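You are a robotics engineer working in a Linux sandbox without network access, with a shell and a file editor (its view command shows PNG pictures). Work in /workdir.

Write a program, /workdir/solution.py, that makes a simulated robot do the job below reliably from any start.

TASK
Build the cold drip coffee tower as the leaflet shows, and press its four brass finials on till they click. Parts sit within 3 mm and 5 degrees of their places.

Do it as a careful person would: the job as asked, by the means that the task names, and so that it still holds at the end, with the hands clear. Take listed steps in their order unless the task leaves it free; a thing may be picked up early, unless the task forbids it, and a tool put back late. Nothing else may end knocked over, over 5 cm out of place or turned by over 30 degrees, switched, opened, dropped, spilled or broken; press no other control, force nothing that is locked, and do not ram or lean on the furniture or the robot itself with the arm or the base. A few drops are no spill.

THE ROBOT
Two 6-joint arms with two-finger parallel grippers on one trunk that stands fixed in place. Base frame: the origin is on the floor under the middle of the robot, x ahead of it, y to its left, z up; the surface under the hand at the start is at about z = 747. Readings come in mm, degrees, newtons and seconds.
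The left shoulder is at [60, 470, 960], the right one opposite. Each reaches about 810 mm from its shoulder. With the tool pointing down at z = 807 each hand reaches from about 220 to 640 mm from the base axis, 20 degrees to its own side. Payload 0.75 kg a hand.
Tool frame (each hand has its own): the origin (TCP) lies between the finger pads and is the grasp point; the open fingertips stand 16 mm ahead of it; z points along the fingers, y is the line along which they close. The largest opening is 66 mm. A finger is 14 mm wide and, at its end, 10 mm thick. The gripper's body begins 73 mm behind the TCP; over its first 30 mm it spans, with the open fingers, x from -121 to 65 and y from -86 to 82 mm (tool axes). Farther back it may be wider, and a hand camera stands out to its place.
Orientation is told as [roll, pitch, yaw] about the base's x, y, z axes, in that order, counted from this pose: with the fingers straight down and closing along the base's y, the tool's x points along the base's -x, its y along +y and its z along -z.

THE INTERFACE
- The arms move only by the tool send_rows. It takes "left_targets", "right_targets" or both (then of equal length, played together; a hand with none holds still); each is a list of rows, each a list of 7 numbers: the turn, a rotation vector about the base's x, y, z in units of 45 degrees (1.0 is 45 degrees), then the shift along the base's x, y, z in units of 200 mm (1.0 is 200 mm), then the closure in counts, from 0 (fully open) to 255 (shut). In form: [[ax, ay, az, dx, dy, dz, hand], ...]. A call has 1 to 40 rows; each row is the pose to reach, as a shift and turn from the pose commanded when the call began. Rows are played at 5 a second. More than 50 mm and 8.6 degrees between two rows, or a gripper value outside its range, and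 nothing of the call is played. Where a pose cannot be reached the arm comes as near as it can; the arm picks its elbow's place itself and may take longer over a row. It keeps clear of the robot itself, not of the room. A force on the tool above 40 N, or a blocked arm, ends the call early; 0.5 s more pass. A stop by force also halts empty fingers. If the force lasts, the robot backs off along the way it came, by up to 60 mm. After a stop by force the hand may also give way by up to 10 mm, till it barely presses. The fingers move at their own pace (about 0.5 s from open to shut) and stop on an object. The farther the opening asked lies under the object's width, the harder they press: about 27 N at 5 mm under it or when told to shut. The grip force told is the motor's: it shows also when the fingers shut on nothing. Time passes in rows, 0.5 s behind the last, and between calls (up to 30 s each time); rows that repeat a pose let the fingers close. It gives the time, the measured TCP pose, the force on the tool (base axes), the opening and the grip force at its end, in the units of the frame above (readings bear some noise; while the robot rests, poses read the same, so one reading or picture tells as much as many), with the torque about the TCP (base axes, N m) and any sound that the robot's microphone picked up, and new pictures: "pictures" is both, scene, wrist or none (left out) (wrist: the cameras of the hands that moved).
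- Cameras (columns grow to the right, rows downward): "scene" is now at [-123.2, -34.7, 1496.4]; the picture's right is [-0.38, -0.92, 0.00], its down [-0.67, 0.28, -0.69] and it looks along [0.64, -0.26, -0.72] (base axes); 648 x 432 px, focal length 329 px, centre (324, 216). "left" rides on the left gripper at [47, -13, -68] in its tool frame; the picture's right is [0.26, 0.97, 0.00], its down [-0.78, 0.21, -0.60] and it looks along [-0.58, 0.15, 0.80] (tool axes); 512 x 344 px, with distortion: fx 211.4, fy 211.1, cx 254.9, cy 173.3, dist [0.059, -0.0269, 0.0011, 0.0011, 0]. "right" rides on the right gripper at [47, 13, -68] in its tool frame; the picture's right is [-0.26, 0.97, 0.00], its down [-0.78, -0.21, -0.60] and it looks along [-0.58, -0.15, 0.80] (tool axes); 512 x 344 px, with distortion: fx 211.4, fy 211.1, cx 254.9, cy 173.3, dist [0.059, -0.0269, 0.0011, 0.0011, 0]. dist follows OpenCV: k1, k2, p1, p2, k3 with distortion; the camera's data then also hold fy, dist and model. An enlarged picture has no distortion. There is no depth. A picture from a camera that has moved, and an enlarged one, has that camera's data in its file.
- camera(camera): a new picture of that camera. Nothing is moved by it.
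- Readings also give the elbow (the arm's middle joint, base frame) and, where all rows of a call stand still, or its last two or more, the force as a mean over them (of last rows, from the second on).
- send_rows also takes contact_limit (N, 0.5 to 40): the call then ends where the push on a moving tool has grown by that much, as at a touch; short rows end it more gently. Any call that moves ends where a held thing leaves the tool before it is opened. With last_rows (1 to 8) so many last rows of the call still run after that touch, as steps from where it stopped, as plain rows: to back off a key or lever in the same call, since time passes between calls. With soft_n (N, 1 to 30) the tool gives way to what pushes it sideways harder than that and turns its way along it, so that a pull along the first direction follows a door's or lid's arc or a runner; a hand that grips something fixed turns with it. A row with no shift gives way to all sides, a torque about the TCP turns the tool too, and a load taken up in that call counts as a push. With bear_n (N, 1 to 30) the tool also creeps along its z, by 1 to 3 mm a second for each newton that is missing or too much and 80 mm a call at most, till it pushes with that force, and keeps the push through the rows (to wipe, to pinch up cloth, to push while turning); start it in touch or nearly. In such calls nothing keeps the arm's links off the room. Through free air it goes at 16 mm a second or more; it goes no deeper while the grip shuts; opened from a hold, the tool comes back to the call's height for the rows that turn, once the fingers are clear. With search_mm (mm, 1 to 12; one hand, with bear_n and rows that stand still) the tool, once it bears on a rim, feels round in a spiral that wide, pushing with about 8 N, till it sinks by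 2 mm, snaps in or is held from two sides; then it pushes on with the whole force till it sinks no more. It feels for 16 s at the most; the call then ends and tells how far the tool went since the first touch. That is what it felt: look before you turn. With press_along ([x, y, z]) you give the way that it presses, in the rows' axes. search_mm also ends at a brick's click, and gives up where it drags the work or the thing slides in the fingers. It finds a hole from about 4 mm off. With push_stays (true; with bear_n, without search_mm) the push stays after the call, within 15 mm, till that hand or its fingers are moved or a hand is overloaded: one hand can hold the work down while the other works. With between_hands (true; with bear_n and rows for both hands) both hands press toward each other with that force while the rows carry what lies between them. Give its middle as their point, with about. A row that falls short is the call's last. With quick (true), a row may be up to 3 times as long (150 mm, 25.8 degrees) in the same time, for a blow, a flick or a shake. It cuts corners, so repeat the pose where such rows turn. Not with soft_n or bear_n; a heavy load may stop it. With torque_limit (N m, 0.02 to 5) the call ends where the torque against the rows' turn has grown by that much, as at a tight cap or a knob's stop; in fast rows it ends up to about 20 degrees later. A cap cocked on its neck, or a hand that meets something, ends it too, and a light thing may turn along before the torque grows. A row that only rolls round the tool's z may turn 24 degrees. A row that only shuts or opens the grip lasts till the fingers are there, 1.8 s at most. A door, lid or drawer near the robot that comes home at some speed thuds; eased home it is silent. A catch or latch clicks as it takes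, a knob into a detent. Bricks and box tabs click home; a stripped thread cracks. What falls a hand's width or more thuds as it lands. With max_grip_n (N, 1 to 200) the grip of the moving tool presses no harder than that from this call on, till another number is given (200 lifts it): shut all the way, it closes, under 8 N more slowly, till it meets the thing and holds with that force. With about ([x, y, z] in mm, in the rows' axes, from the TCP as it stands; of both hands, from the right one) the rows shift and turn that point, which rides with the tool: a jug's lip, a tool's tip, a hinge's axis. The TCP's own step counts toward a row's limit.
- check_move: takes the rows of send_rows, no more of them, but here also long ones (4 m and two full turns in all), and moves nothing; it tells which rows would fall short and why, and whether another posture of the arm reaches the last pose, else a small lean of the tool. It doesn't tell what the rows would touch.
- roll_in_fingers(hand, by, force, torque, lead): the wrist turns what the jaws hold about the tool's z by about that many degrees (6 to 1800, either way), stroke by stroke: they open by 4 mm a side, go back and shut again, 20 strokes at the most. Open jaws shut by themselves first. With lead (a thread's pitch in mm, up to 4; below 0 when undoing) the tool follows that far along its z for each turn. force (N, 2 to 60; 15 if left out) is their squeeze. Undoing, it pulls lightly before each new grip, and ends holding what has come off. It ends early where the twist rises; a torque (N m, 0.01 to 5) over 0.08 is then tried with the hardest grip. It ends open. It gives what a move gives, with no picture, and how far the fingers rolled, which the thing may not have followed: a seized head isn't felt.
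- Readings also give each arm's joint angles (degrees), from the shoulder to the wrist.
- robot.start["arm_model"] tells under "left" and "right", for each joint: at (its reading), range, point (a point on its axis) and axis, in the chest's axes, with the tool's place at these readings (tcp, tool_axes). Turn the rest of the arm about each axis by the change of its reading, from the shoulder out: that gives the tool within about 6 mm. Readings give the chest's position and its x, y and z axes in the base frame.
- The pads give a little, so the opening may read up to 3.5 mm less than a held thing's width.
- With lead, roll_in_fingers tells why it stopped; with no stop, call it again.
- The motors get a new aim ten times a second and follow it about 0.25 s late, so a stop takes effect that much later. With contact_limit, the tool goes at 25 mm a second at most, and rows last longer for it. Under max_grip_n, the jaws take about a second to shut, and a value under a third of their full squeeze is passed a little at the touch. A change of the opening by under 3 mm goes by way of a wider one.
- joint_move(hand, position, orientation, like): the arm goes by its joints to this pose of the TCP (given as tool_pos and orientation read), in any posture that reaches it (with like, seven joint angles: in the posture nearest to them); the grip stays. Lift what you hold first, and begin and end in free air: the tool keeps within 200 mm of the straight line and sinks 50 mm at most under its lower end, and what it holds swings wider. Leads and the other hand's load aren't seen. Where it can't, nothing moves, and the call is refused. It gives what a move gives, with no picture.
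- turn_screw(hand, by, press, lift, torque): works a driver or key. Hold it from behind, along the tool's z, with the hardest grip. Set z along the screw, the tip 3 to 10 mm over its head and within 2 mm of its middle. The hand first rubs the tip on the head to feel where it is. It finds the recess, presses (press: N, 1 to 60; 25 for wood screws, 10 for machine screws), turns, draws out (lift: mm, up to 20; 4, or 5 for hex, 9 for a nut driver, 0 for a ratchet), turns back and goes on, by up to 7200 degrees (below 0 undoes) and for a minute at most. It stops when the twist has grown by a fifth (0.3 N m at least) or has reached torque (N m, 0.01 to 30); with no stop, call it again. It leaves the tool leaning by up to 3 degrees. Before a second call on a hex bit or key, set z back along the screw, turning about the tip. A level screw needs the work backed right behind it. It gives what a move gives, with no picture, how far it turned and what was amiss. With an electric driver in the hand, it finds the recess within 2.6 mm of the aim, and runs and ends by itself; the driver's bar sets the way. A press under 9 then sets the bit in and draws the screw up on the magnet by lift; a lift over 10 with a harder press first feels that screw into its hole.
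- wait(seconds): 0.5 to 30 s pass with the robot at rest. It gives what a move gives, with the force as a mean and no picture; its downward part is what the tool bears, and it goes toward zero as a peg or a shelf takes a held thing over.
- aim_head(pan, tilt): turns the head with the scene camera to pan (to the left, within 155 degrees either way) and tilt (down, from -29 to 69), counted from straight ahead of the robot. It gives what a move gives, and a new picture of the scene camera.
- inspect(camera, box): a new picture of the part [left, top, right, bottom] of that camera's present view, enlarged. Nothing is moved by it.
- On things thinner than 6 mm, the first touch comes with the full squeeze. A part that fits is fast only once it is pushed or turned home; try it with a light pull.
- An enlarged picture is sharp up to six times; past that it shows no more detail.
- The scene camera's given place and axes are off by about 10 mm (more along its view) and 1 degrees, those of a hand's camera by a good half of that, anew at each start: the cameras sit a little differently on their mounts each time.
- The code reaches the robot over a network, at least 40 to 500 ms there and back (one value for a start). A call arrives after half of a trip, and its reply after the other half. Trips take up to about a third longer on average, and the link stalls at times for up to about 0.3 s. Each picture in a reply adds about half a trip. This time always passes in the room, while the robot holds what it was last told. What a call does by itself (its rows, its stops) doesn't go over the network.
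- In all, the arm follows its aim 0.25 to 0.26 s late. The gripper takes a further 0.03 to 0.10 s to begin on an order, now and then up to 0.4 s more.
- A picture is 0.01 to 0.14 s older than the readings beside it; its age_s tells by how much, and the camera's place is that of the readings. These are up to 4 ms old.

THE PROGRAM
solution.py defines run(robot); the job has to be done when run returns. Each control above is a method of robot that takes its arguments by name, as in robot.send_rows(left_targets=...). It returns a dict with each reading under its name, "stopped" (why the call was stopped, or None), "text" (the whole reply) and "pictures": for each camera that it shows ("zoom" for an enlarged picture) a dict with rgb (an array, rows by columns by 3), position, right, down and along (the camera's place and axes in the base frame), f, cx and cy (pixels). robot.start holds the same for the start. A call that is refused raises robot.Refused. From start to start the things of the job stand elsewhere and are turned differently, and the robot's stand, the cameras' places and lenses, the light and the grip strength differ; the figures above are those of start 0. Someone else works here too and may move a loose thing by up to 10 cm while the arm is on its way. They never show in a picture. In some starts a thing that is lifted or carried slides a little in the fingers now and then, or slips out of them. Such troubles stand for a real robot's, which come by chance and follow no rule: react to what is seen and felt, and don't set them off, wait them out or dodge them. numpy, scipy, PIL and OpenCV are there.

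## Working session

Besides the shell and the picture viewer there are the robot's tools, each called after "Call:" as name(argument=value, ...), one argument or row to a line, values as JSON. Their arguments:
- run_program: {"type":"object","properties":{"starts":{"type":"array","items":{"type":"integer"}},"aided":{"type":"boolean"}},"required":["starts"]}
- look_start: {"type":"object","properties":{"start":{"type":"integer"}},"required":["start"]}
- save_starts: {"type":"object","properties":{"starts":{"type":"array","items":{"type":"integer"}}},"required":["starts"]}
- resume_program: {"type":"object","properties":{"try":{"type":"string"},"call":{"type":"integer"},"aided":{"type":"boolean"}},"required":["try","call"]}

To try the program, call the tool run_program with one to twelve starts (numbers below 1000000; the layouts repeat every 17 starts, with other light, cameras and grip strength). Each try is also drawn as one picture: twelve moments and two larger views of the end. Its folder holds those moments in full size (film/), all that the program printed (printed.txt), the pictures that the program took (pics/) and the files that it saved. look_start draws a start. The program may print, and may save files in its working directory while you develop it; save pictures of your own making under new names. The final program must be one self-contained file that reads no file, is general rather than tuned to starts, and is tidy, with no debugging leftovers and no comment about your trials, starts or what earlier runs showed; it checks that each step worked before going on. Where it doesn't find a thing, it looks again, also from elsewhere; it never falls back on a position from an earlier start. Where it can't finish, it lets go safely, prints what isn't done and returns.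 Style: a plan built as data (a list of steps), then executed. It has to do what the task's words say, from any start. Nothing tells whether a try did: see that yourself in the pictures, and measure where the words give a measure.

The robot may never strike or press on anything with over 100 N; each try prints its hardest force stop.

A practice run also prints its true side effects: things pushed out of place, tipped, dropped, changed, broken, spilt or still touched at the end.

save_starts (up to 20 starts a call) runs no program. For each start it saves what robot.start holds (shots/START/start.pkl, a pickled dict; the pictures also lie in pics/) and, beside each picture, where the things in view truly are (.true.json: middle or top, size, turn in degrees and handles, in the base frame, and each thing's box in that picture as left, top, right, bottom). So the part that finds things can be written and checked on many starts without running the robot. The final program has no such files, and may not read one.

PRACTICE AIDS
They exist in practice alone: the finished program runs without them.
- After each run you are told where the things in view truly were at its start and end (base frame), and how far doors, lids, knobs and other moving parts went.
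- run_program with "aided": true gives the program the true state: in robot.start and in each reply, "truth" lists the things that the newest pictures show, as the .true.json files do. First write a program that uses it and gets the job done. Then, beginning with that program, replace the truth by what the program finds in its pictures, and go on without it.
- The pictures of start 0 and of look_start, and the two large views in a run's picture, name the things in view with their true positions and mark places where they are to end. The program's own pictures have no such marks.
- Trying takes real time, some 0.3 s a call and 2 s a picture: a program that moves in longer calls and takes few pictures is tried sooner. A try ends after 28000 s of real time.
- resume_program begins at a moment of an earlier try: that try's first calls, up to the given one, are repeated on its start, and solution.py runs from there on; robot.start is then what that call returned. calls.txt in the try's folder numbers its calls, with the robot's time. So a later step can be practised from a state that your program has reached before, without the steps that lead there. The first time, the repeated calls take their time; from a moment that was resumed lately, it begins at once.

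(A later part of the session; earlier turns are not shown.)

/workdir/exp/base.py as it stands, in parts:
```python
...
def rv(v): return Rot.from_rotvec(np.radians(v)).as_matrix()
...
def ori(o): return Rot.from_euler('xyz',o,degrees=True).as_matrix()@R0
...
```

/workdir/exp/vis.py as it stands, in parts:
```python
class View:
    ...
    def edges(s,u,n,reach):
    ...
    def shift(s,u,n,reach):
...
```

View /workdir/pics/b.png

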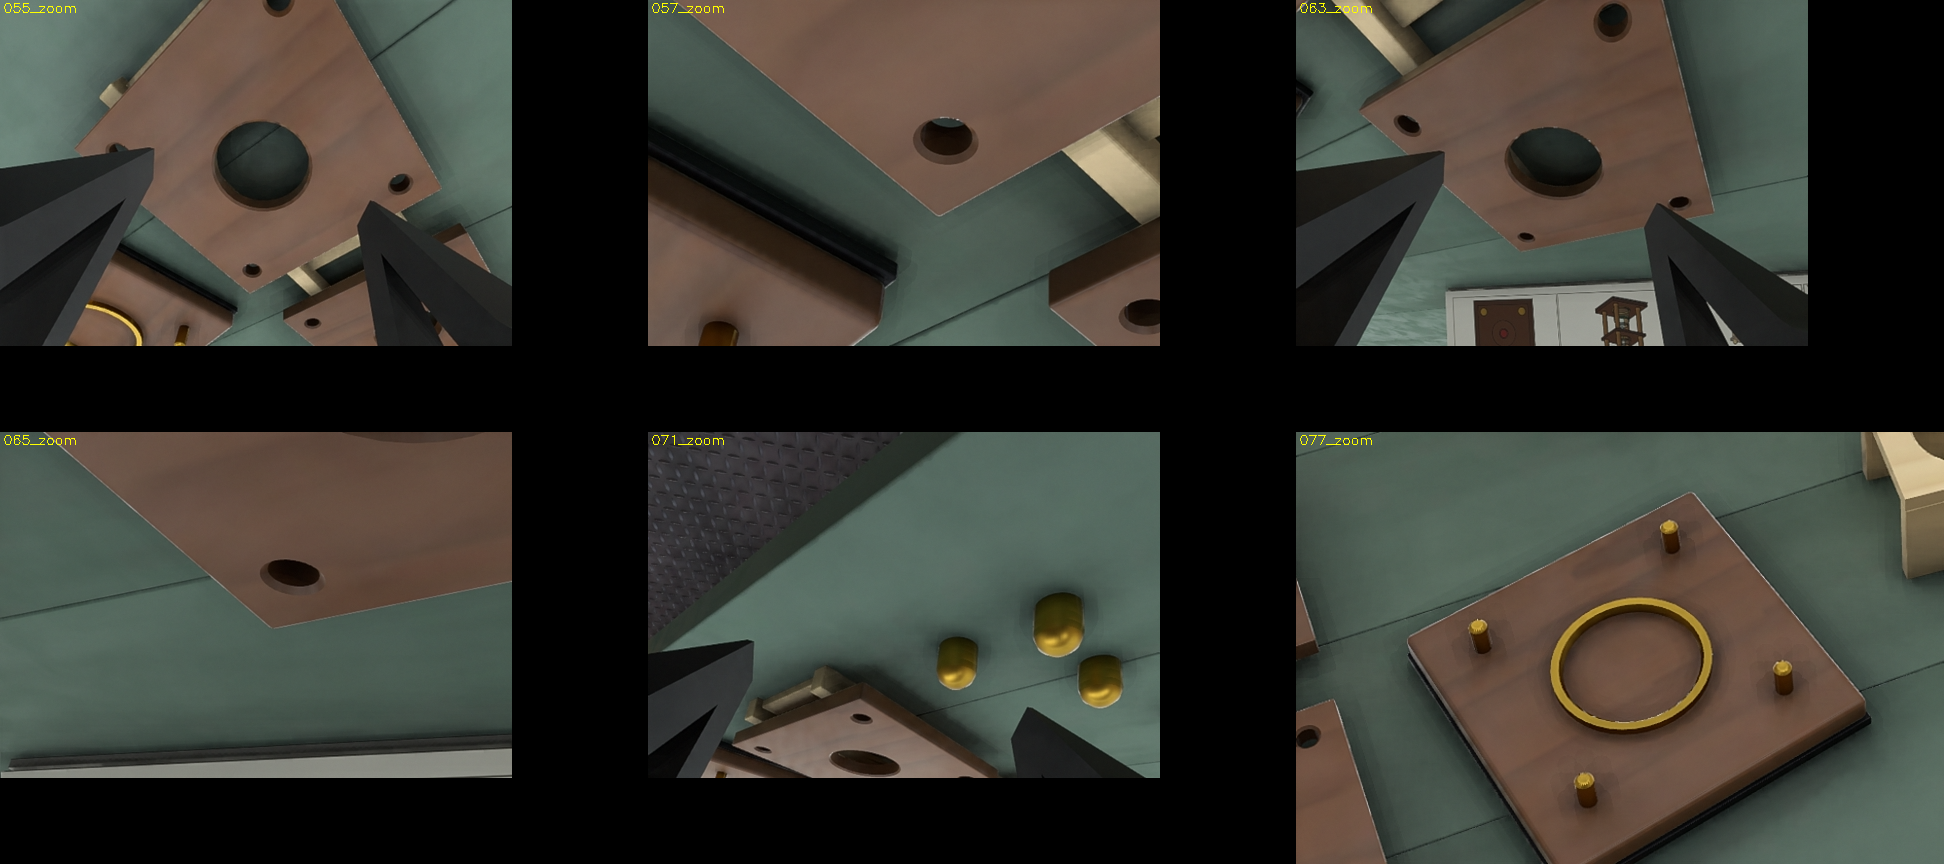

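```bash
cd /workdir; rm pics/*.png; python3 - <<'E'
import cv2,numpy as np,pickle
ims=[]
for s,k in [(0,(0,2)),(1,(3,)),(4,(3,))]:
    L=[e[3] for e in pickle.load(open(f'runs/008_start{s}/log.pkl','rb')) if e[0]=='to' and e[3]['pictures']]
    print(len(L),[(list(r['pictures']),r['right_grip_width']) for r in L[:5]])
    for j in k:
        i=L[j]['pictures']['right']['rgb'][:,:,::-1]; i=(255*(i/255.)**0.6).astype(np.uint8); ims.append(cv2.resize(i,None,fx=1.5,fy=1.5,interpolation=cv2.INTER_CUBIC))
cv2.imwrite('pics/b.png',np.vstack([np.hstack(ims[:2]),np.hstack(ims[2:])]))
E
ls pics
```

```text
80 [(['right'], 0.0), (['right'], 21.9), (['right'], 44.0), (['right'], 65.9), (['right'], 65.9)]
80 [(['right'], 0.0), (['right'], 22.0), (['right'], 44.0), (['right'], 65.9), (['right'], 65.9)]
80 [(['right'], 0.0), (['right'], 21.8), (['right'], 44.0), (['right'], 66.0), (['right'], 66.0)]
b.png
```

View /workdir/pics/b.png

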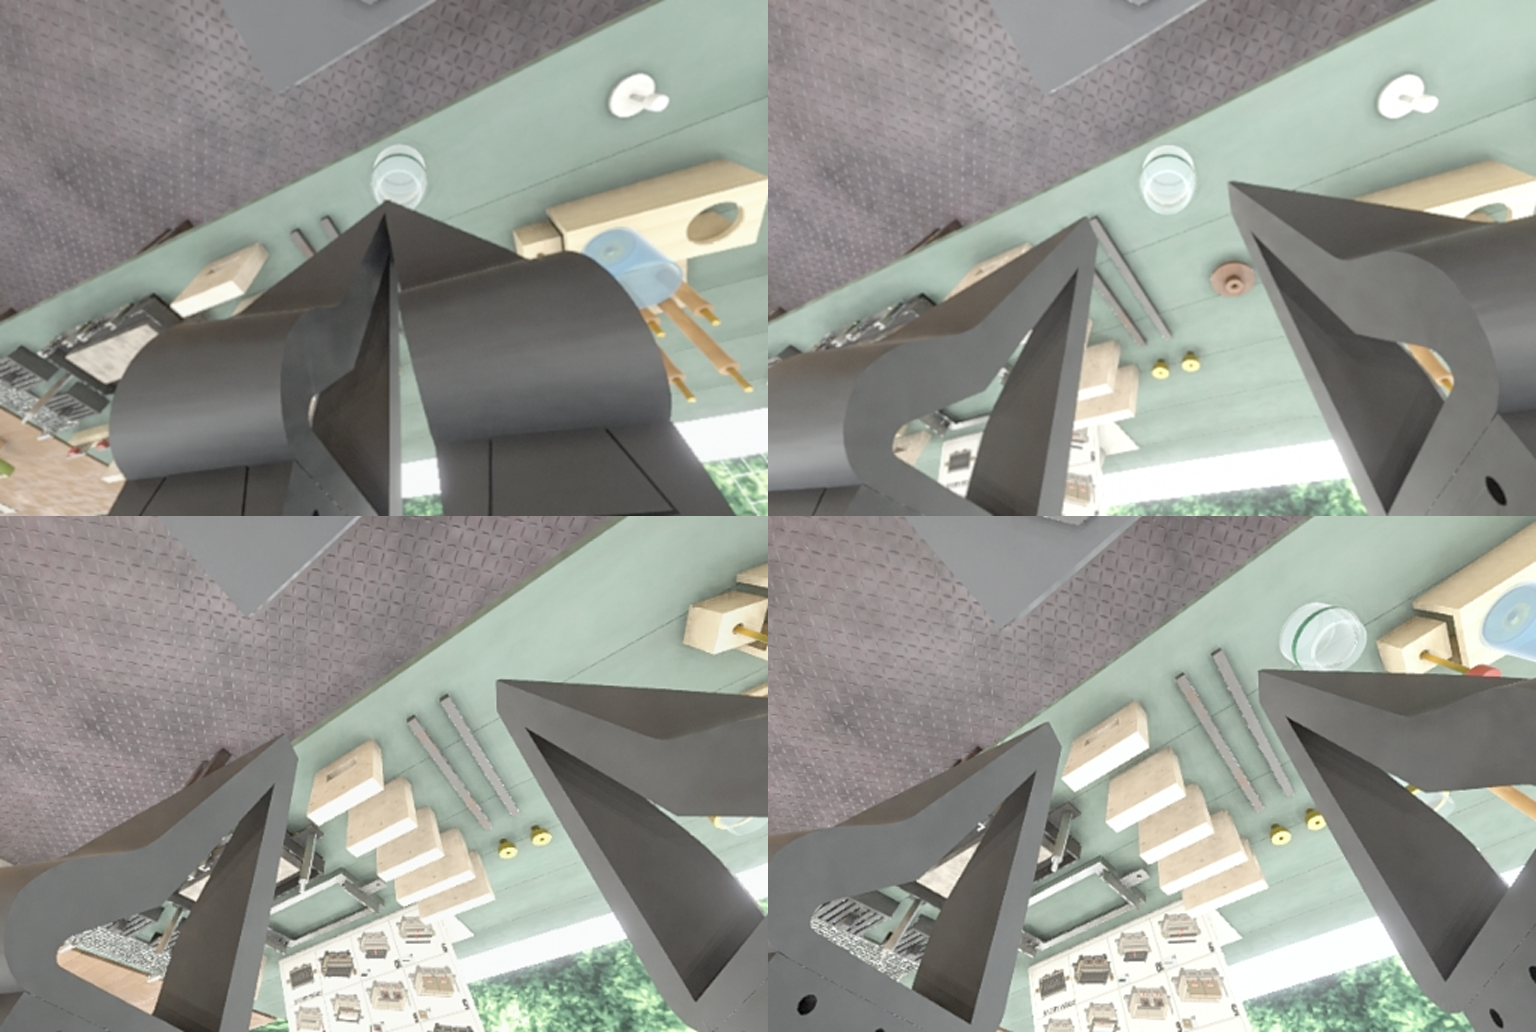

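```bash
cd /workdir; export OMP_NUM_THREADS=1 OPENBLAS_NUM_THREADS=1; cat > /tmp/t5.py <<'E'
for f in ('base','kin','vis'): exec(open(f'exp/{f}.py').read())
cv2.setNumThreads(1); A=np.array
VS=[]
for s in (0,1,4):
    L=[e[3] for e in pickle.load(open(f'runs/008_start{s}/log.pkl','rb')) if e[0]=='to' and e[3]['pictures']]
    for h,k0 in (('right',0),('left',40)):
        for k in (1,2,3,8,20):
            r=L[k0+k]; v=View(r['pictures'][h]); p=A(r[h+'_tool_pos']); R=ori(r[h+'_orientation'])
            v.C=(v.C-p)@R; v.R=v.R@R; v.w=r[h+'_grip_width']; v.g=(s,h); VS.append(v)
    del L
for h in ('right','left'):
    print(h,np.mean([v.C for v in VS if v.g[1]==h],0),np.round(np.mean([v.R for v in VS if v.g[1]==h],0),4).tolist(),[ (v.f,v.c,v.dist) for v in VS if v.g[1]==h][::5])
v=VS[12]
def bp(u,y):
    K=A([[v.f[0],0,v.c[0]],[0,v.f[1],v.c[1]],[0,0,1]]); d=np.append(cv2.undistortPoints(A([[u]],float)/1.5,K,A(v.dist))[0,0],1)@v.R; return v.C+d*(y-v.C[1])/d[1]
for u in [(279,217),(297,246),(253,504),(274,266),(222,504)]: print(bp(u,-33))
for u in [(497,164),(497,191),(680,489),(526,212),(697,484),(663,224)]: print(bp(u,33))
pickle.dump([dict(rgb=v.rgb,position=v.C,right=v.R[0],down=v.R[1],along=v.R[2],f=v.f[0],fy=v.f[1],cx=v.c[0]+.5,cy=v.c[1]+.5,dist=v.dist,w=v.w,g=v.g) for v in VS],open('/tmp/fing.pkl','wb'))
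E
python3 /tmp/t5.py
```

```text
right [ 47.91  12.6  -67.42] [[-0.2563, 0.9666, -0.0008], [-0.775, -0.206, -0.5975], [-0.5777, -0.1525, 0.8019]] [(array([211.4, 211.1]), array([254.4, 172.8]), array([ 0.06, -0.03,  0.  ,  0.  ,  0.  ])), (array([211.4, 211.1]), array([254.4, 172.8]), array([ 0.06, -0.03,  0.  ,  0.  ,  0.  ])), (array([211.4, 211.1]), array([254.4, 172.8]), array([ 0.06, -0.03,  0.  ,  0.  ,  0.  ]))]
left [ 47.6  -12.57 -67.47] [[0.2555, 0.9668, -0.0001], [-0.775, 0.2047, -0.5979], [-0.578, 0.1528, 0.8016]] [(array([211.4, 211.1]), array([254.4, 172.8]), array([ 0.06, -0.03,  0.  ,  0.  ,  0.  ])), (array([211.4, 211.1]), array([254.4, 172.8]), array([ 0.06, -0.03,  0.  ,  0.  ,  0.  ])), (array([211.4, 211.1]), array([254.4, 172.8]), array([ 0.06, -0.03,  0.  ,  0.  ,  0.  ]))]
[  5.55 -33.    25.22]
[ -7.81 -33.    27.17]
[-24.06 -33.   -43.88]
[ -1.46 -33.     7.56]
[-14.29 -33.   -46.61]
[12.61 33.    9.06]
[ 4.8  33.   10.16]
[  0.68  33.   -54.36]
[  9.94  33.   -10.58]
[  4.54  33.   -55.2 ]
[ 26.64  33.   -42.88]
```

```bash
cd /workdir; export OMP_NUM_THREADS=1 OPENBLAS_NUM_THREADS=1; cat > /tmp/t6.py <<'E'
for f in ('base','kin','vis'): exec(open(f'exp/{f}.py').read())
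from scipy.optimize import least_squares
cv2.setNumThreads(1); A=np.array
D=pickle.load(open('/tmp/fing.pkl','rb')); VS=[View(d) for d in D]
for v,d in zip(VS,D): v.w=d['w']; v.g=d['g']
print([ (v.g,v.C) for v in VS[::5]])
GR=sorted(set(v.g for v in VS))
# params: a, xlow(-45), apex x,z, hole xlow(-45), bend x (z=-25), t0, t1, hole + x (z=-25)
def verts(f): return dict(T1=(f[0],0,16),T2=(-f[0],0,16),LO=(f[1],0,-45),AP=(f[2],0,f[3]),HL=(f[4],0,-45),BE=(f[5],0,-25),O1=(f[0],f[6],16),O2=(f[5],f[7],-25),HP=(f[8],0,-25))
ED=[('T1','T2',5),('T2','LO',16),('AP','HL',12),('O1','O2',14),('T1','BE',8),('AP','HP',6)]
def pts(f,w):
    V=verts(f); P=[];T=[]
    for sg in (-1,1):
        for a,b,n in ED:
            a=A(V[a],float)+[0,w/2,0]; b=A(V[b],float)+[0,w/2,0]; a[1]*=sg; b[1]*=sg
            P.append(a+(b-a)*np.linspace(.12,.88,n)[:,None]); T.append(np.tile((b-a)/np.linalg.norm(b-a),(n,1)))
    return np.vstack(P),np.vstack(T)
v=VS[12]
def res(x):
    f=x[6:]; C=v.C+x[:3]; R=v.R@rv(x[3:6]).T; V=verts(f); o=[]
    for sg,L in ((-1,[('T1',(279,217)),('T2',(297,246)),('AP',(274,266))]),(1,[('T1',(497,164)),('T2',(497,191)),('AP',(526,212))])):
        for k,u in L: o+=list(v.px(A(V[k])+[0,33*sg,0],C,R)-A(u)/1.5)
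    for sg,a,b,u in [(-1,'T2','LO',(253,504)),(1,'T2','LO',(680,489)),(-1,'AP','HL',(222,504)),(1,'AP','HL',(697,484)),(1,'T1','BE',(663,224)),(1,'O1','O2',(700,175)),(-1,'O1','O2',(130,312)),(-1,'T1','BE',(140,325))]:
        p,q=[v.px((A(V[k])+[0,33,0])*[1,sg,1],C,R) for k in (a,b)]; t=(q-p)/np.linalg.norm(q-p); e=A(u)/1.5-p; o.append(t[0]*e[1]-t[1]*e[0])
    return np.r_[o,x[:3]/5,x[3:6]/.3,f[6]-1,(f[8]-8)]
s=least_squares(res,[0,0,0,0,0,0,5,-20,0,0,-12,15,1,12,8]); print(s.x,s.fun)
f=s.x[6:]; M={g:np.zeros(6) for g in GR}
rg=np.random.default_rng(0)
for g in GR:
    vs=[v for v in VS if v.g==g][1:4]; best=(-1,)
    for v in vs: v.shift(np.zeros((1,2)),np.ones((1,2)),1)
    def sc(c):
        t=0
        for v in vs:
            P,T=pts(f,v.w); u=v.px(P,v.C+c); d=v.px(P+T*.2,v.C+c)-u; n=d[:,::-1]*[1,-1]/np.linalg.norm(d,axis=1)[:,None]; u=np.clip(np.round(u).astype(int),0,v.size-1)
            t+=np.minimum(np.linalg.norm(v.gx[u[:,1],u[:,0]]*n[:,:1]+v.gy[u[:,1],u[:,0]]*n[:,1:],axis=1),4).mean()
        return t
    c=np.zeros(3)
    for sg,N in ((4,1500),(1,200),(.3,100)):
        cs=c+rg.normal(size=(N,3))*sg; c=cs[np.argmax([sc(k) for k in cs])]
    M[g][:3]=c; print(g,c,sc(c))
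for reach in (6,4,3,2,2):
    O=[]
    for v in VS:
        m=M[v.g]; C=v.C+m[:3]; R=v.R@rv(m[3:]).T; P,T=pts(f,v.w); u=v.px(P,C,R); d=v.px(P+T*.2,C,R)-u; n=d[:,::-1]*[1,-1]/np.linalg.norm(d,axis=1)[:,None]
        off,w=v.edges(u,n,reach); w*=(u>3).all(1)&(u<v.size-4).all(1)&(v.w>30); O.append((n,u+n*off[:,None],w))
    def res(x):
        f=x[:9]; o=[]
        for v,(n,t,w) in zip(VS,O):
            m=x[9+6*GR.index(v.g):][:6]; o.append(((v.px(pts(f,v.w)[0],v.C+m[:3],v.R@rv(m[3:]).T)-t)*n).sum(1)*w)
        return np.concatenate(o+[(x[9:].reshape(-1,6)/[3,3,3,.15,.15,.15]).ravel()*2])
    s=least_squares(res,np.r_[f,np.ravel([M[g] for g in GR])],loss='cauchy',f_scale=reach*.3); f=s.x[:9]; M=dict(zip(GR,s.x[9:].reshape(-1,6)))
print(f,np.median(abs(s.fun[s.fun!=0])))
for g in GR: print(g,M[g])
ims=[]
for v in [VS[i] for i in (1,7,13,18,24,26)]:
    m=M[v.g]; im=(255*(v.rgb[:,:,::-1]/255.)**0.6).astype(np.uint8).copy()
    for p in v.px(pts(f,v.w)[0],v.C+m[:3],v.R@rv(m[3:]).T): cv2.circle(im,tuple(int(x*16) for x in p),14,(0,0,255),-1,cv2.LINE_AA,4)
    ims.append(im)
cv2.imwrite('pics/a.png',np.vstack([np.hstack(ims[:3]),np.hstack(ims[3:])]))
E
time python3 /tmp/t6.py
```

```text
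[((0, 'right'), array([ 48.48,  13.27, -67.49])), ((0, 'left'), array([ 47.45, -12.62, -67.44])), ((1, 'right'), array([ 46.85,  13.1 , -67.54])), ((1, 'left'), array([ 47.27, -12.21, -67.4 ])), ((4, 'right'), array([ 48.65,  11.61, -67.05])), ((4, 'left'), array([ 47.66, -12.79, -67.57]))]
[ -2.46  -5.39  -4.86  -1.31  -0.05   0.46   5.02 -15.09   0.01  -3.66  -7.81  15.27   0.97   9.72   8.  ] [ 2.78  0.75 -0.19 -1.43  0.51  2.07  1.09 -1.83  2.1   1.45 -0.4  -1.85 -3.8  -3.81  0.08  0.08  3.28 -1.08 -1.9   4.45 -0.49 -1.08 -0.97 -4.37 -0.16  1.54
 -0.03  0.  ]
(0, 'left') [ 0.65  2.57 -5.25] 10.302219651335966
(0, 'right') [-2.12 -3.99 -3.51] 9.870162130191051
(1, 'left') [-8.94 -3.67  1.85] 6.770982357449494
(1, 'right') [-2.14 -3.68 -6.03] 9.425339906295918
(4, 'left') [-0.65 -2.12 -2.59] 9.82425280161778
(4, 'right') [ -4.71   0.57 -14.67] 9.372623233430497
[  5.26 -15.1    1.02  -6.27  -6.27  14.87   0.11  13.37   6.02] 0.4091838982267597
(0, 'left') [ 1.02  5.33 -6.25  1.81  0.01  0.68]
(0, 'right') [-1.05 -6.64 -4.8  -1.17 -0.   -1.07]
(1, 'left') [-8.08  0.86  0.14  2.31 -0.02  2.08]
(1, 'right') [-1.68 -4.47 -7.3  -1.23  0.02 -0.03]
(4, 'left') [ 0.44  1.96 -4.02  2.39  0.01  1.07]
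(4, 'right') [ -4.01  -0.2  -16.08  -0.89  -0.02   0.01]
real	0m48.086s
user	0m44.055s
sys	0m2.245s
```

View /workdir/pics/a.png

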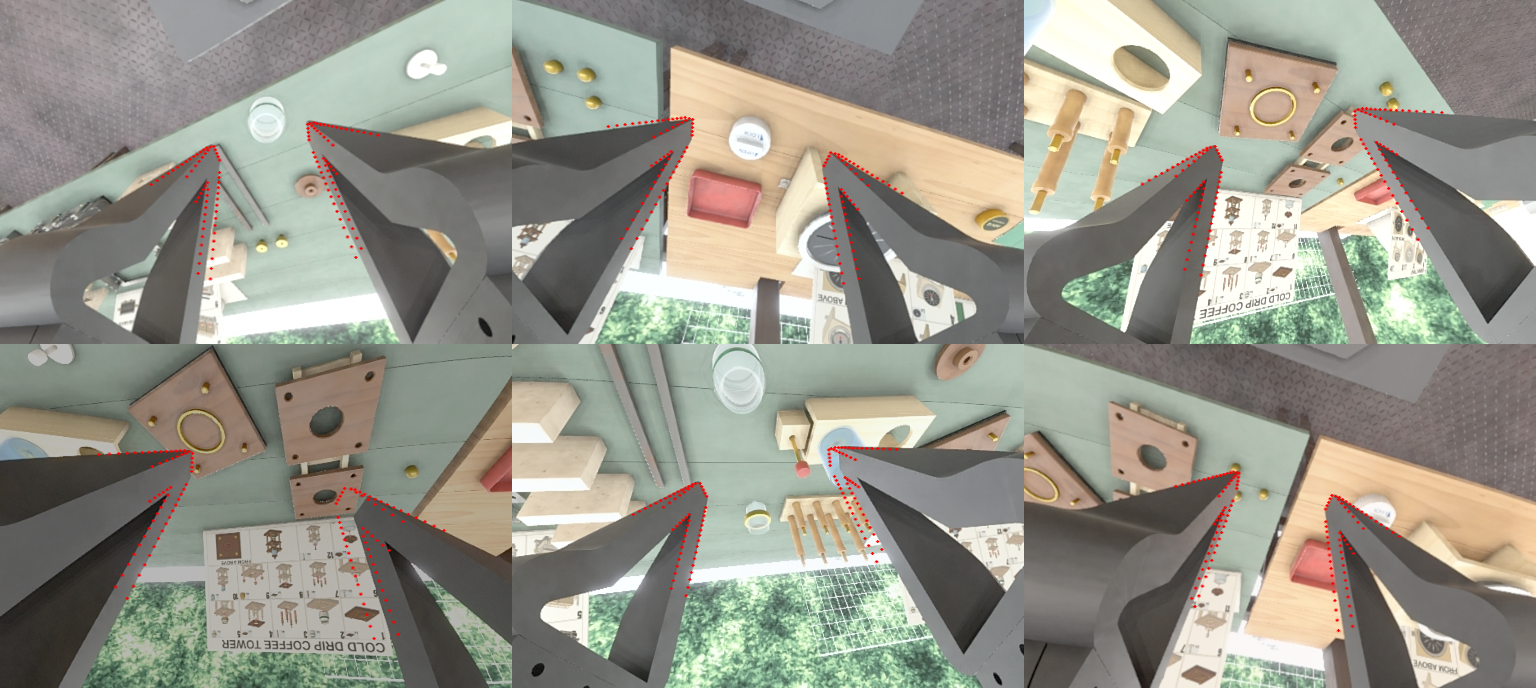

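```bash
cd /workdir; export OMP_NUM_THREADS=1 OPENBLAS_NUM_THREADS=1; python3 - <<'E'
s=open('/tmp/t6.py').read()
s=s.replace("def verts(f): return dict(T1=(f[0],0,16),T2=(-f[0],0,16),LO=(f[1],0,-45),AP=(f[2],0,f[3]),HL=(f[4],0,-45),BE=(f[5],0,-25),O1=(f[0],f[6],16),O2=(f[5],f[7],-25),HP=(f[8],0,-25))",
"def verts(f): return {k:(x,y+f[10]+f[9]*(16-z)/61,z) for k,(x,y,z) in dict(T1=(f[0],0,16),T2=(-f[0],0,16),LO=(f[1],0,-45),AP=(f[2],0,f[3]),HL=(f[4],0,-45),BE=(f[5],0,-25),O1=(f[0],f[6],16),O2=(f[5],f[7],-25),HP=(f[8],0,-25)).items()}")
s=s.replace("v.px(A(V[k])+[0,33*sg,0],C,R)","v.px((A(V[k])+[0,33,0])*[1,sg,1],C,R)")
s=s.replace("f[6]-1,(f[8]-8)]","f[6]-1,(f[8]-8),f[10]]").replace("1,12,8])","1,12,8,4,0])")
s=s.replace("f=x[:9]","f=x[:11]").replace("x[9+6","x[11+6").replace("x[9:]","x[11:]").replace("s.x[:9]","s.x[:11]").replace("((4,1500),(1,200),(.3,100))","((3.5,1500),(1,200),(.3,100))").replace("[3,3,3,.15,.15,.15]","[3,3,3,.35,.35,.35]").replace("(v.w>30)","(v.w>15)")
open('/tmp/t6.py','w').write(s)
E
time python3 /tmp/t6.py | tail -16
```

```text
[((0, 'right'), array([ 48.48,  13.27, -67.49])), ((0, 'left'), array([ 47.45, -12.62, -67.44])), ((1, 'right'), array([ 46.85,  13.1 , -67.54])), ((1, 'left'), array([ 47.27, -12.21, -67.4 ])), ((4, 'right'), array([ 48.65,  11.61, -67.05])), ((4, 'left'), array([ 47.66, -12.79, -67.57]))]
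[ -2.69  -2.42  -4.27   0.02  -0.08   0.7    4.96 -33.62  -3.01   1.1  -24.43  11.89   1.04  13.98   8.     9.48  -0.09] [ 1.62  0.62 -1.34 -1.83 -0.36  1.42 -0.25 -1.01  0.94  2.15 -0.93 -0.98 -2.67 -2.7   1.4   1.36  2.68 -1.85 -3.09  3.77 -0.54 -0.48 -0.85  0.06 -0.25  2.34
  0.04  0.   -0.09]
(0, 'left') [ 1.79  1.45 -5.87] 9.907316969901249
(0, 'right') [-1.9  -2.93 -4.09] 9.965555757333552
(1, 'left') [-8.34 -8.   -3.07] 7.115483696092462
(1, 'right') [-2.01 -2.88 -5.92] 9.78029609250915
(4, 'left') [-0.07 -3.64 -2.44] 10.115072076505275
(4, 'right') [-7.19 -0.13 -6.85] 9.247385920261902
[  4.97 -27.25  -1.42  -2.56 -16.94  12.9    1.1   15.54   2.9    6.03   0.14] 0.30455679664220425
(0, 'left') [ 1.94  2.28 -5.91  0.3   0.02  0.1 ]
(0, 'right') [-2.1  -2.81 -5.9   0.49  0.69 -0.06]
(1, 'left') [-6.44 -6.52 -7.27  0.46 -0.06  0.39]
(1, 'right') [-1.43 -3.93 -7.42 -0.49  0.   -0.11]
(4, 'left') [ 0.27 -3.28 -3.15 -0.02 -0.02 -0.24]
(4, 'right') [ -6.28  -0.58 -10.41   0.45   0.34  -0.46]
real	0m46.202s
user	0m44.707s
sys	0m0.715s
```

View /workdir/pics/a.png

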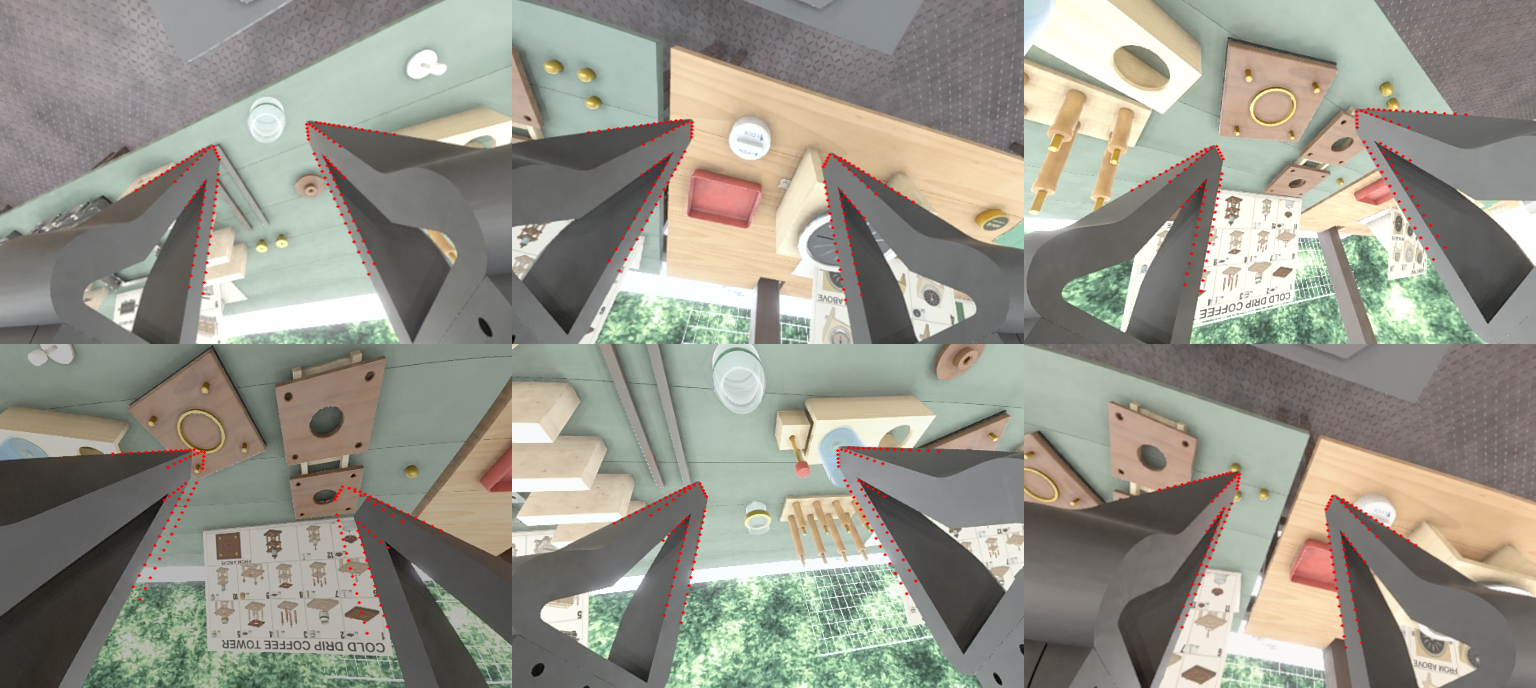

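```bash
cd /workdir; export OMP_NUM_THREADS=1 OPENBLAS_NUM_THREADS=1; cat > /tmp/t7.py <<'E'
src=open('/tmp/t6.py').read(); exec(src.split('v=VS[12]')[0].replace("print([ (v.g","([ (v.g"))
for s in range(17):
    if s in (0,1,4): continue
    r=pickle.load(open(f'shots/{s}/start.pkl','rb'))
    for h in ('left','right'):
        v=View(r['pictures'][h]); p=A(r[h+'_tool_pos']); R=ori(r[h+'_orientation']); v.C=(v.C-p)@R; v.R=v.R@R; v.w=r[h+'_grip_width']; v.g=(s,h); VS.append(v)
GR=sorted(set(v.g for v in VS)); f=A([4.97,-27.25,-1.42,-2.56,-16.94,12.9,1.1,15.54,2.9,6.03,0.14]); M={g:np.zeros(6) for g in GR}
grid=np.stack(np.meshgrid(*[np.arange(-12,12.1,.75)]*3),-1).reshape(-1,3)+[0,0,-4]
for g in GR:
    vs=[v for v in VS if v.g==g and v.w>60]; v=vs[0]
    P,T=pts(f,v.w); u0=v.px(P); d=v.px(P+T*.2)-u0; n=d[:,::-1]*[1,-1]/np.linalg.norm(d,axis=1)[:,None]
    ed=np.tile(np.repeat(range(6),[e[2] for e in ED]),2); keep=np.isin(ed,[0,1,2,3])
    inner=v.px(np.repeat([[0,-v.w/2-1,8],[0,v.w/2+1,8]],len(P)//2,0)); n*=np.sign(((u0-inner)*n).sum(1))[:,None]*np.where(ed==2,-1,1)[:,None]
    P,n=P[keep][::2],n[keep][::2]; sc=0
    u=np.clip(np.round(v.px(P[None]-grid[:,None])).astype(int),0,v.size-1)
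    for v in vs:
        a=cv2.GaussianBlur(v.img[...,0],(0,0),1.3); gx=cv2.Sobel(a,-1,1,0)/8; gy=cv2.Sobel(a,-1,0,1)/8
        sc=sc+np.clip(gx[u[...,1],u[...,0]]*n[:,0]+gy[u[...,1],u[...,0]]*n[:,1],-1,4).mean(1)/len(vs)
    M[g][:3]=grid[sc.argmax()]; print(round(sc.max(),1),end=' ')
for reach in (5,3,2,2):
    O=[]
    for v in VS:
        m=M[v.g]; C=v.C+m[:3]; R=v.R@rv(m[3:]).T; P,T=pts(f,v.w); u=v.px(P,C,R); d=v.px(P+T*.2,C,R)-u; n=d[:,::-1]*[1,-1]/np.linalg.norm(d,axis=1)[:,None]
        off,w=v.edges(u,n,reach); w*=(u>3).all(1)&(u<v.size-4).all(1)&(v.w>15); O.append((n,u+n*off[:,None],w))
    for it in range(2):
        N=11+6*len(GR); H=np.zeros((N,N)); b=np.zeros(N); rr=[]
        for v,(n,t,w) in zip(VS,O):
            fn=lambda x:((v.px(pts(x[:11],v.w)[0],v.C+x[11:14],v.R@rv(x[14:]).T)-t)*n).sum(1)
            x=np.r_[f,M[v.g]]; r=fn(x); Jm=np.stack([(fn(x+e*1e-3)-r)/1e-3 for e in np.eye(17)],1); W=w/(1+(r/(reach*.3))**2)
            ix=np.r_[0:11,11+6*GR.index(v.g)+np.arange(6)]; H[np.ix_(ix,ix)]+=Jm.T@(Jm*W[:,None]); b[ix]+=Jm.T@(W*r); rr+=list(abs(r[w>0]))
        pr=np.r_[np.full(11,.01),np.tile(1/A([30,30,30,.35,.35,.35])**2,len(GR))]; x0=np.r_[np.zeros(11),np.ravel([M[g] for g in GR])]
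        x=-np.linalg.solve(H+np.diag(pr),b+pr*x0); f=f+x[:11]
        for g,d in zip(GR,x[11:].reshape(-1,6)): M[g]=M[g]+d
print(f,np.median(rr)); m=A(list(M.values())); print(m.mean(0),m.std(0),abs(m).max(0), m[::2].mean(0), m[1::2].mean(0))
for g in GR[:10]: print(g,M[g])
print(verts(f))
ims=[]
for v in [VS[i] for i in (1,18,24,33,40,47)]:
    m=M[v.g]; im=(255*(v.rgb[:,:,::-1]/255.)**0.6).astype(np.uint8).copy()
    for p in v.px(pts(f,v.w)[0],v.C+m[:3],v.R@rv(m[3:]).T): cv2.circle(im,tuple(int(x*16) for x in p),14,(0,0,255),-1,cv2.LINE_AA,4)
    ims.append(im[80:])
cv2.imwrite('pics/a.png',np.vstack([np.hstack(ims[:3]),np.hstack(ims[3:])])); pickle.dump((f,M),open('/tmp/mount.pkl','wb'))
E
time python3 /tmp/t7.py | sed 's/np.float64//g'
```

```text
3.4 3.2 2.6 3.2 3.8 3.6 3.9 3.8 3.4 3.3 3.6 3.9 3.9 3.8 3.9 3.8 3.9 3.4 4.0 3.8 2.6 3.7 3.9 3.6 3.8 3.8 3.9 3.5 3.9 3.3 4.0 3.9 3.7 3.7 [  5.09 -26.53  -1.25  -2.62 -16.49  13.2    1.05  15.5    3.32   5.86   0.24] 0.22289582510009567
[-3.18 -0.89 -1.82  0.04  0.01 -0.1 ] [4.02 2.83 5.22 0.28 0.18 0.39] [10.61  8.61 12.08  0.73  0.4   1.22] [-3.22 -0.95 -1.95  0.1   0.   -0.2 ] [-3.14 -0.83 -1.68 -0.02  0.01 -0.01]
(0, 'left') [ 2.34  2.3  -6.02  0.31 -0.08  0.12]
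(0, 'right') [-1.5  -2.94 -5.76  0.41  0.4  -0.1 ]
(1, 'left') [-7.59 -2.95 -1.41  0.18 -0.08  1.22]
(1, 'right') [-0.99 -3.95 -7.68 -0.51 -0.09 -0.14]
(2, 'left') [ 1.3   1.91 -4.32  0.32  0.08 -0.81]
(2, 'right') [ 1.82 -0.29 -4.3  -0.27  0.08  0.37]
(3, 'left') [-0.22 -3.32 -5.73 -0.18  0.01 -0.22]
(3, 'right') [-5.96  1.62 -2.2   0.05 -0.3  -0.04]
(4, 'left') [ 0.69 -3.26 -3.23  0.01 -0.14 -0.23]
(4, 'right') [ -5.77  -0.64 -10.42   0.39   0.14  -0.46]
{'T1': ((5.0886954988739035), (0.23784766494441492), 16), 'T2': ((-5.0886954988739035), (0.23784766494441492), 16), 'LO': ((-26.532975636586457), (6.095730210062752), -45), 'AP': ((-1.249707137659124), (2.0259439160617143), (-2.620016785596346)), 'HL': ((-16.494444102568732), (6.095730210062752), -45), 'BE': ((13.196221324517452), (4.175112982155101), -25), 'O1': ((5.0886954988739035), (1.291515529278649), 16), 'O2': ((13.196221324517452), (19.672486385671483), -25), 'HP': ((3.3215759230942847), (4.175112982155101), -25)}
real	1m22.153s
user	0m15.054s
sys	0m59.789s
```

View /workdir/pics/a.png

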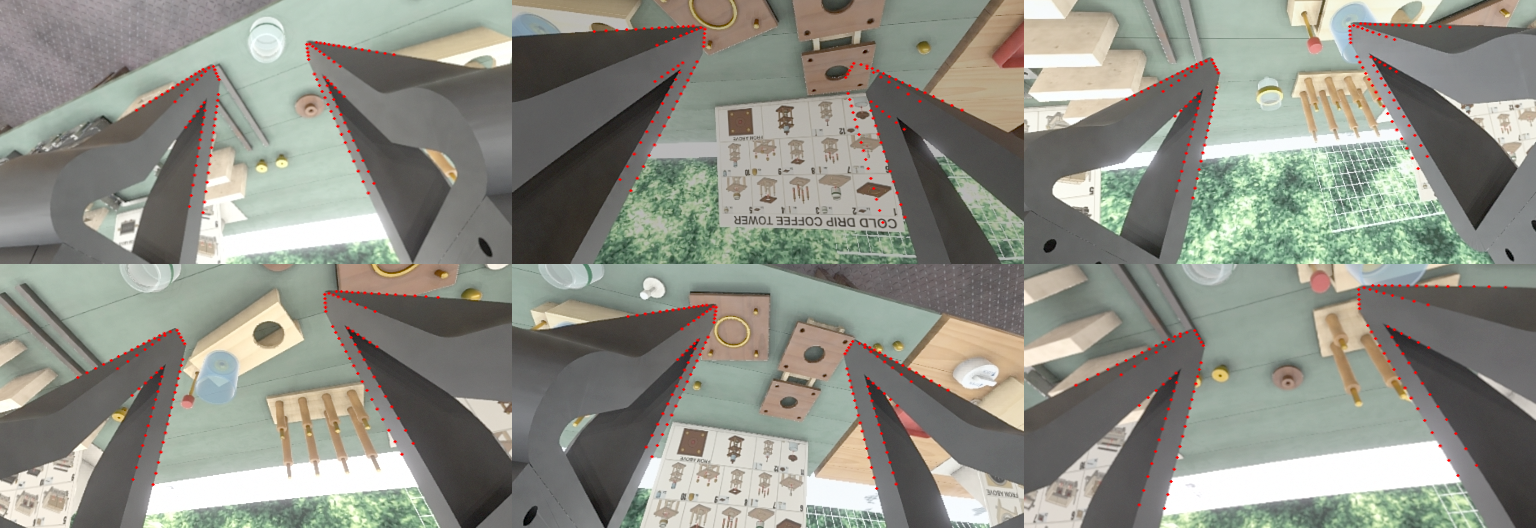

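```bash
cd /workdir; export OMP_NUM_THREADS=1 OPENBLAS_NUM_THREADS=1 MALLOC_TRIM_THRESHOLD_=1000000000 MALLOC_MMAP_THRESHOLD_=1000000000; python3 - <<'E'
s=open('/tmp/t7.py').read()
s=s.replace("grid=np.stack(np.meshgrid(*[np.arange(-12,12.1,.75)]*3),-1).reshape(-1,3)+[0,0,-4]","G0=np.stack(np.meshgrid(np.arange(-10,10.1,.7),np.arange(-10,10.1,.7),np.arange(-20,20.1,1.)),-1).reshape(-1,3)")
s=s.replace("v=vs[0]\n","v=vs[0]; grid=G0@v.R+[-3,0,-2]\n")
s=s.replace("print(verts(f))","mm=A([VS[[v.g for v in VS].index(g)].R@(M[g][:3]-m.mean(0)[:3]) for g in GR]); print(mm.std(0),abs(mm).max(0))")
open('/tmp/t7.py','w').write(s)
E
time python3 /tmp/t7.py | sed 's/np.float64//g'
```

```text
3.5 3.2 3.5 3.2 3.8 3.6 3.8 3.8 3.4 3.4 3.7 3.9 3.9 3.8 3.9 3.9 3.9 3.4 3.9 3.8 3.7 3.7 3.9 3.7 3.8 3.9 3.8 3.5 3.9 3.9 4.0 3.8 3.7 3.8 [  5.04 -26.56  -1.28  -2.44 -16.54  13.16   1.07  15.46   3.34   5.86   0.12] 0.2198823527670395
[-3.58 -0.87 -0.87  0.03  0.01 -0.12] [4.33 3.08 6.2  0.28 0.18 0.28] [12.71  8.55 15.03  0.73  0.39  0.8 ] [-3.82 -0.87 -0.38  0.09 -0.   -0.23] [-3.34 -0.88 -1.36 -0.02  0.02 -0.  ]
(0, 'left') [ 2.09  2.39 -5.69  0.33 -0.06  0.14]
(0, 'right') [-1.69 -3.04 -5.43  0.38  0.38 -0.11]
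(1, 'left') [-12.71  -6.6   13.32   0.24  -0.24  -0.34]
(1, 'right') [-1.27 -4.02 -7.14 -0.51 -0.09 -0.14]
(2, 'left') [ 1.09  1.95 -4.02  0.31  0.09 -0.8 ]
(2, 'right') [ 1.58 -0.34 -4.   -0.26  0.11  0.37]
(3, 'left') [-0.45 -3.3  -5.4  -0.18  0.03 -0.24]
(3, 'right') [-6.14  1.58 -1.89  0.06 -0.29 -0.03]
(4, 'left') [ 0.45 -3.17 -2.93  0.03 -0.12 -0.22]
(4, 'right') [ -6.    -0.75 -10.05   0.37   0.16  -0.48]
[3.08 2.93 6.96] [ 7.86  7.33 18.19]
real	0m44.176s
user	0m15.766s
sys	0m23.626s
```

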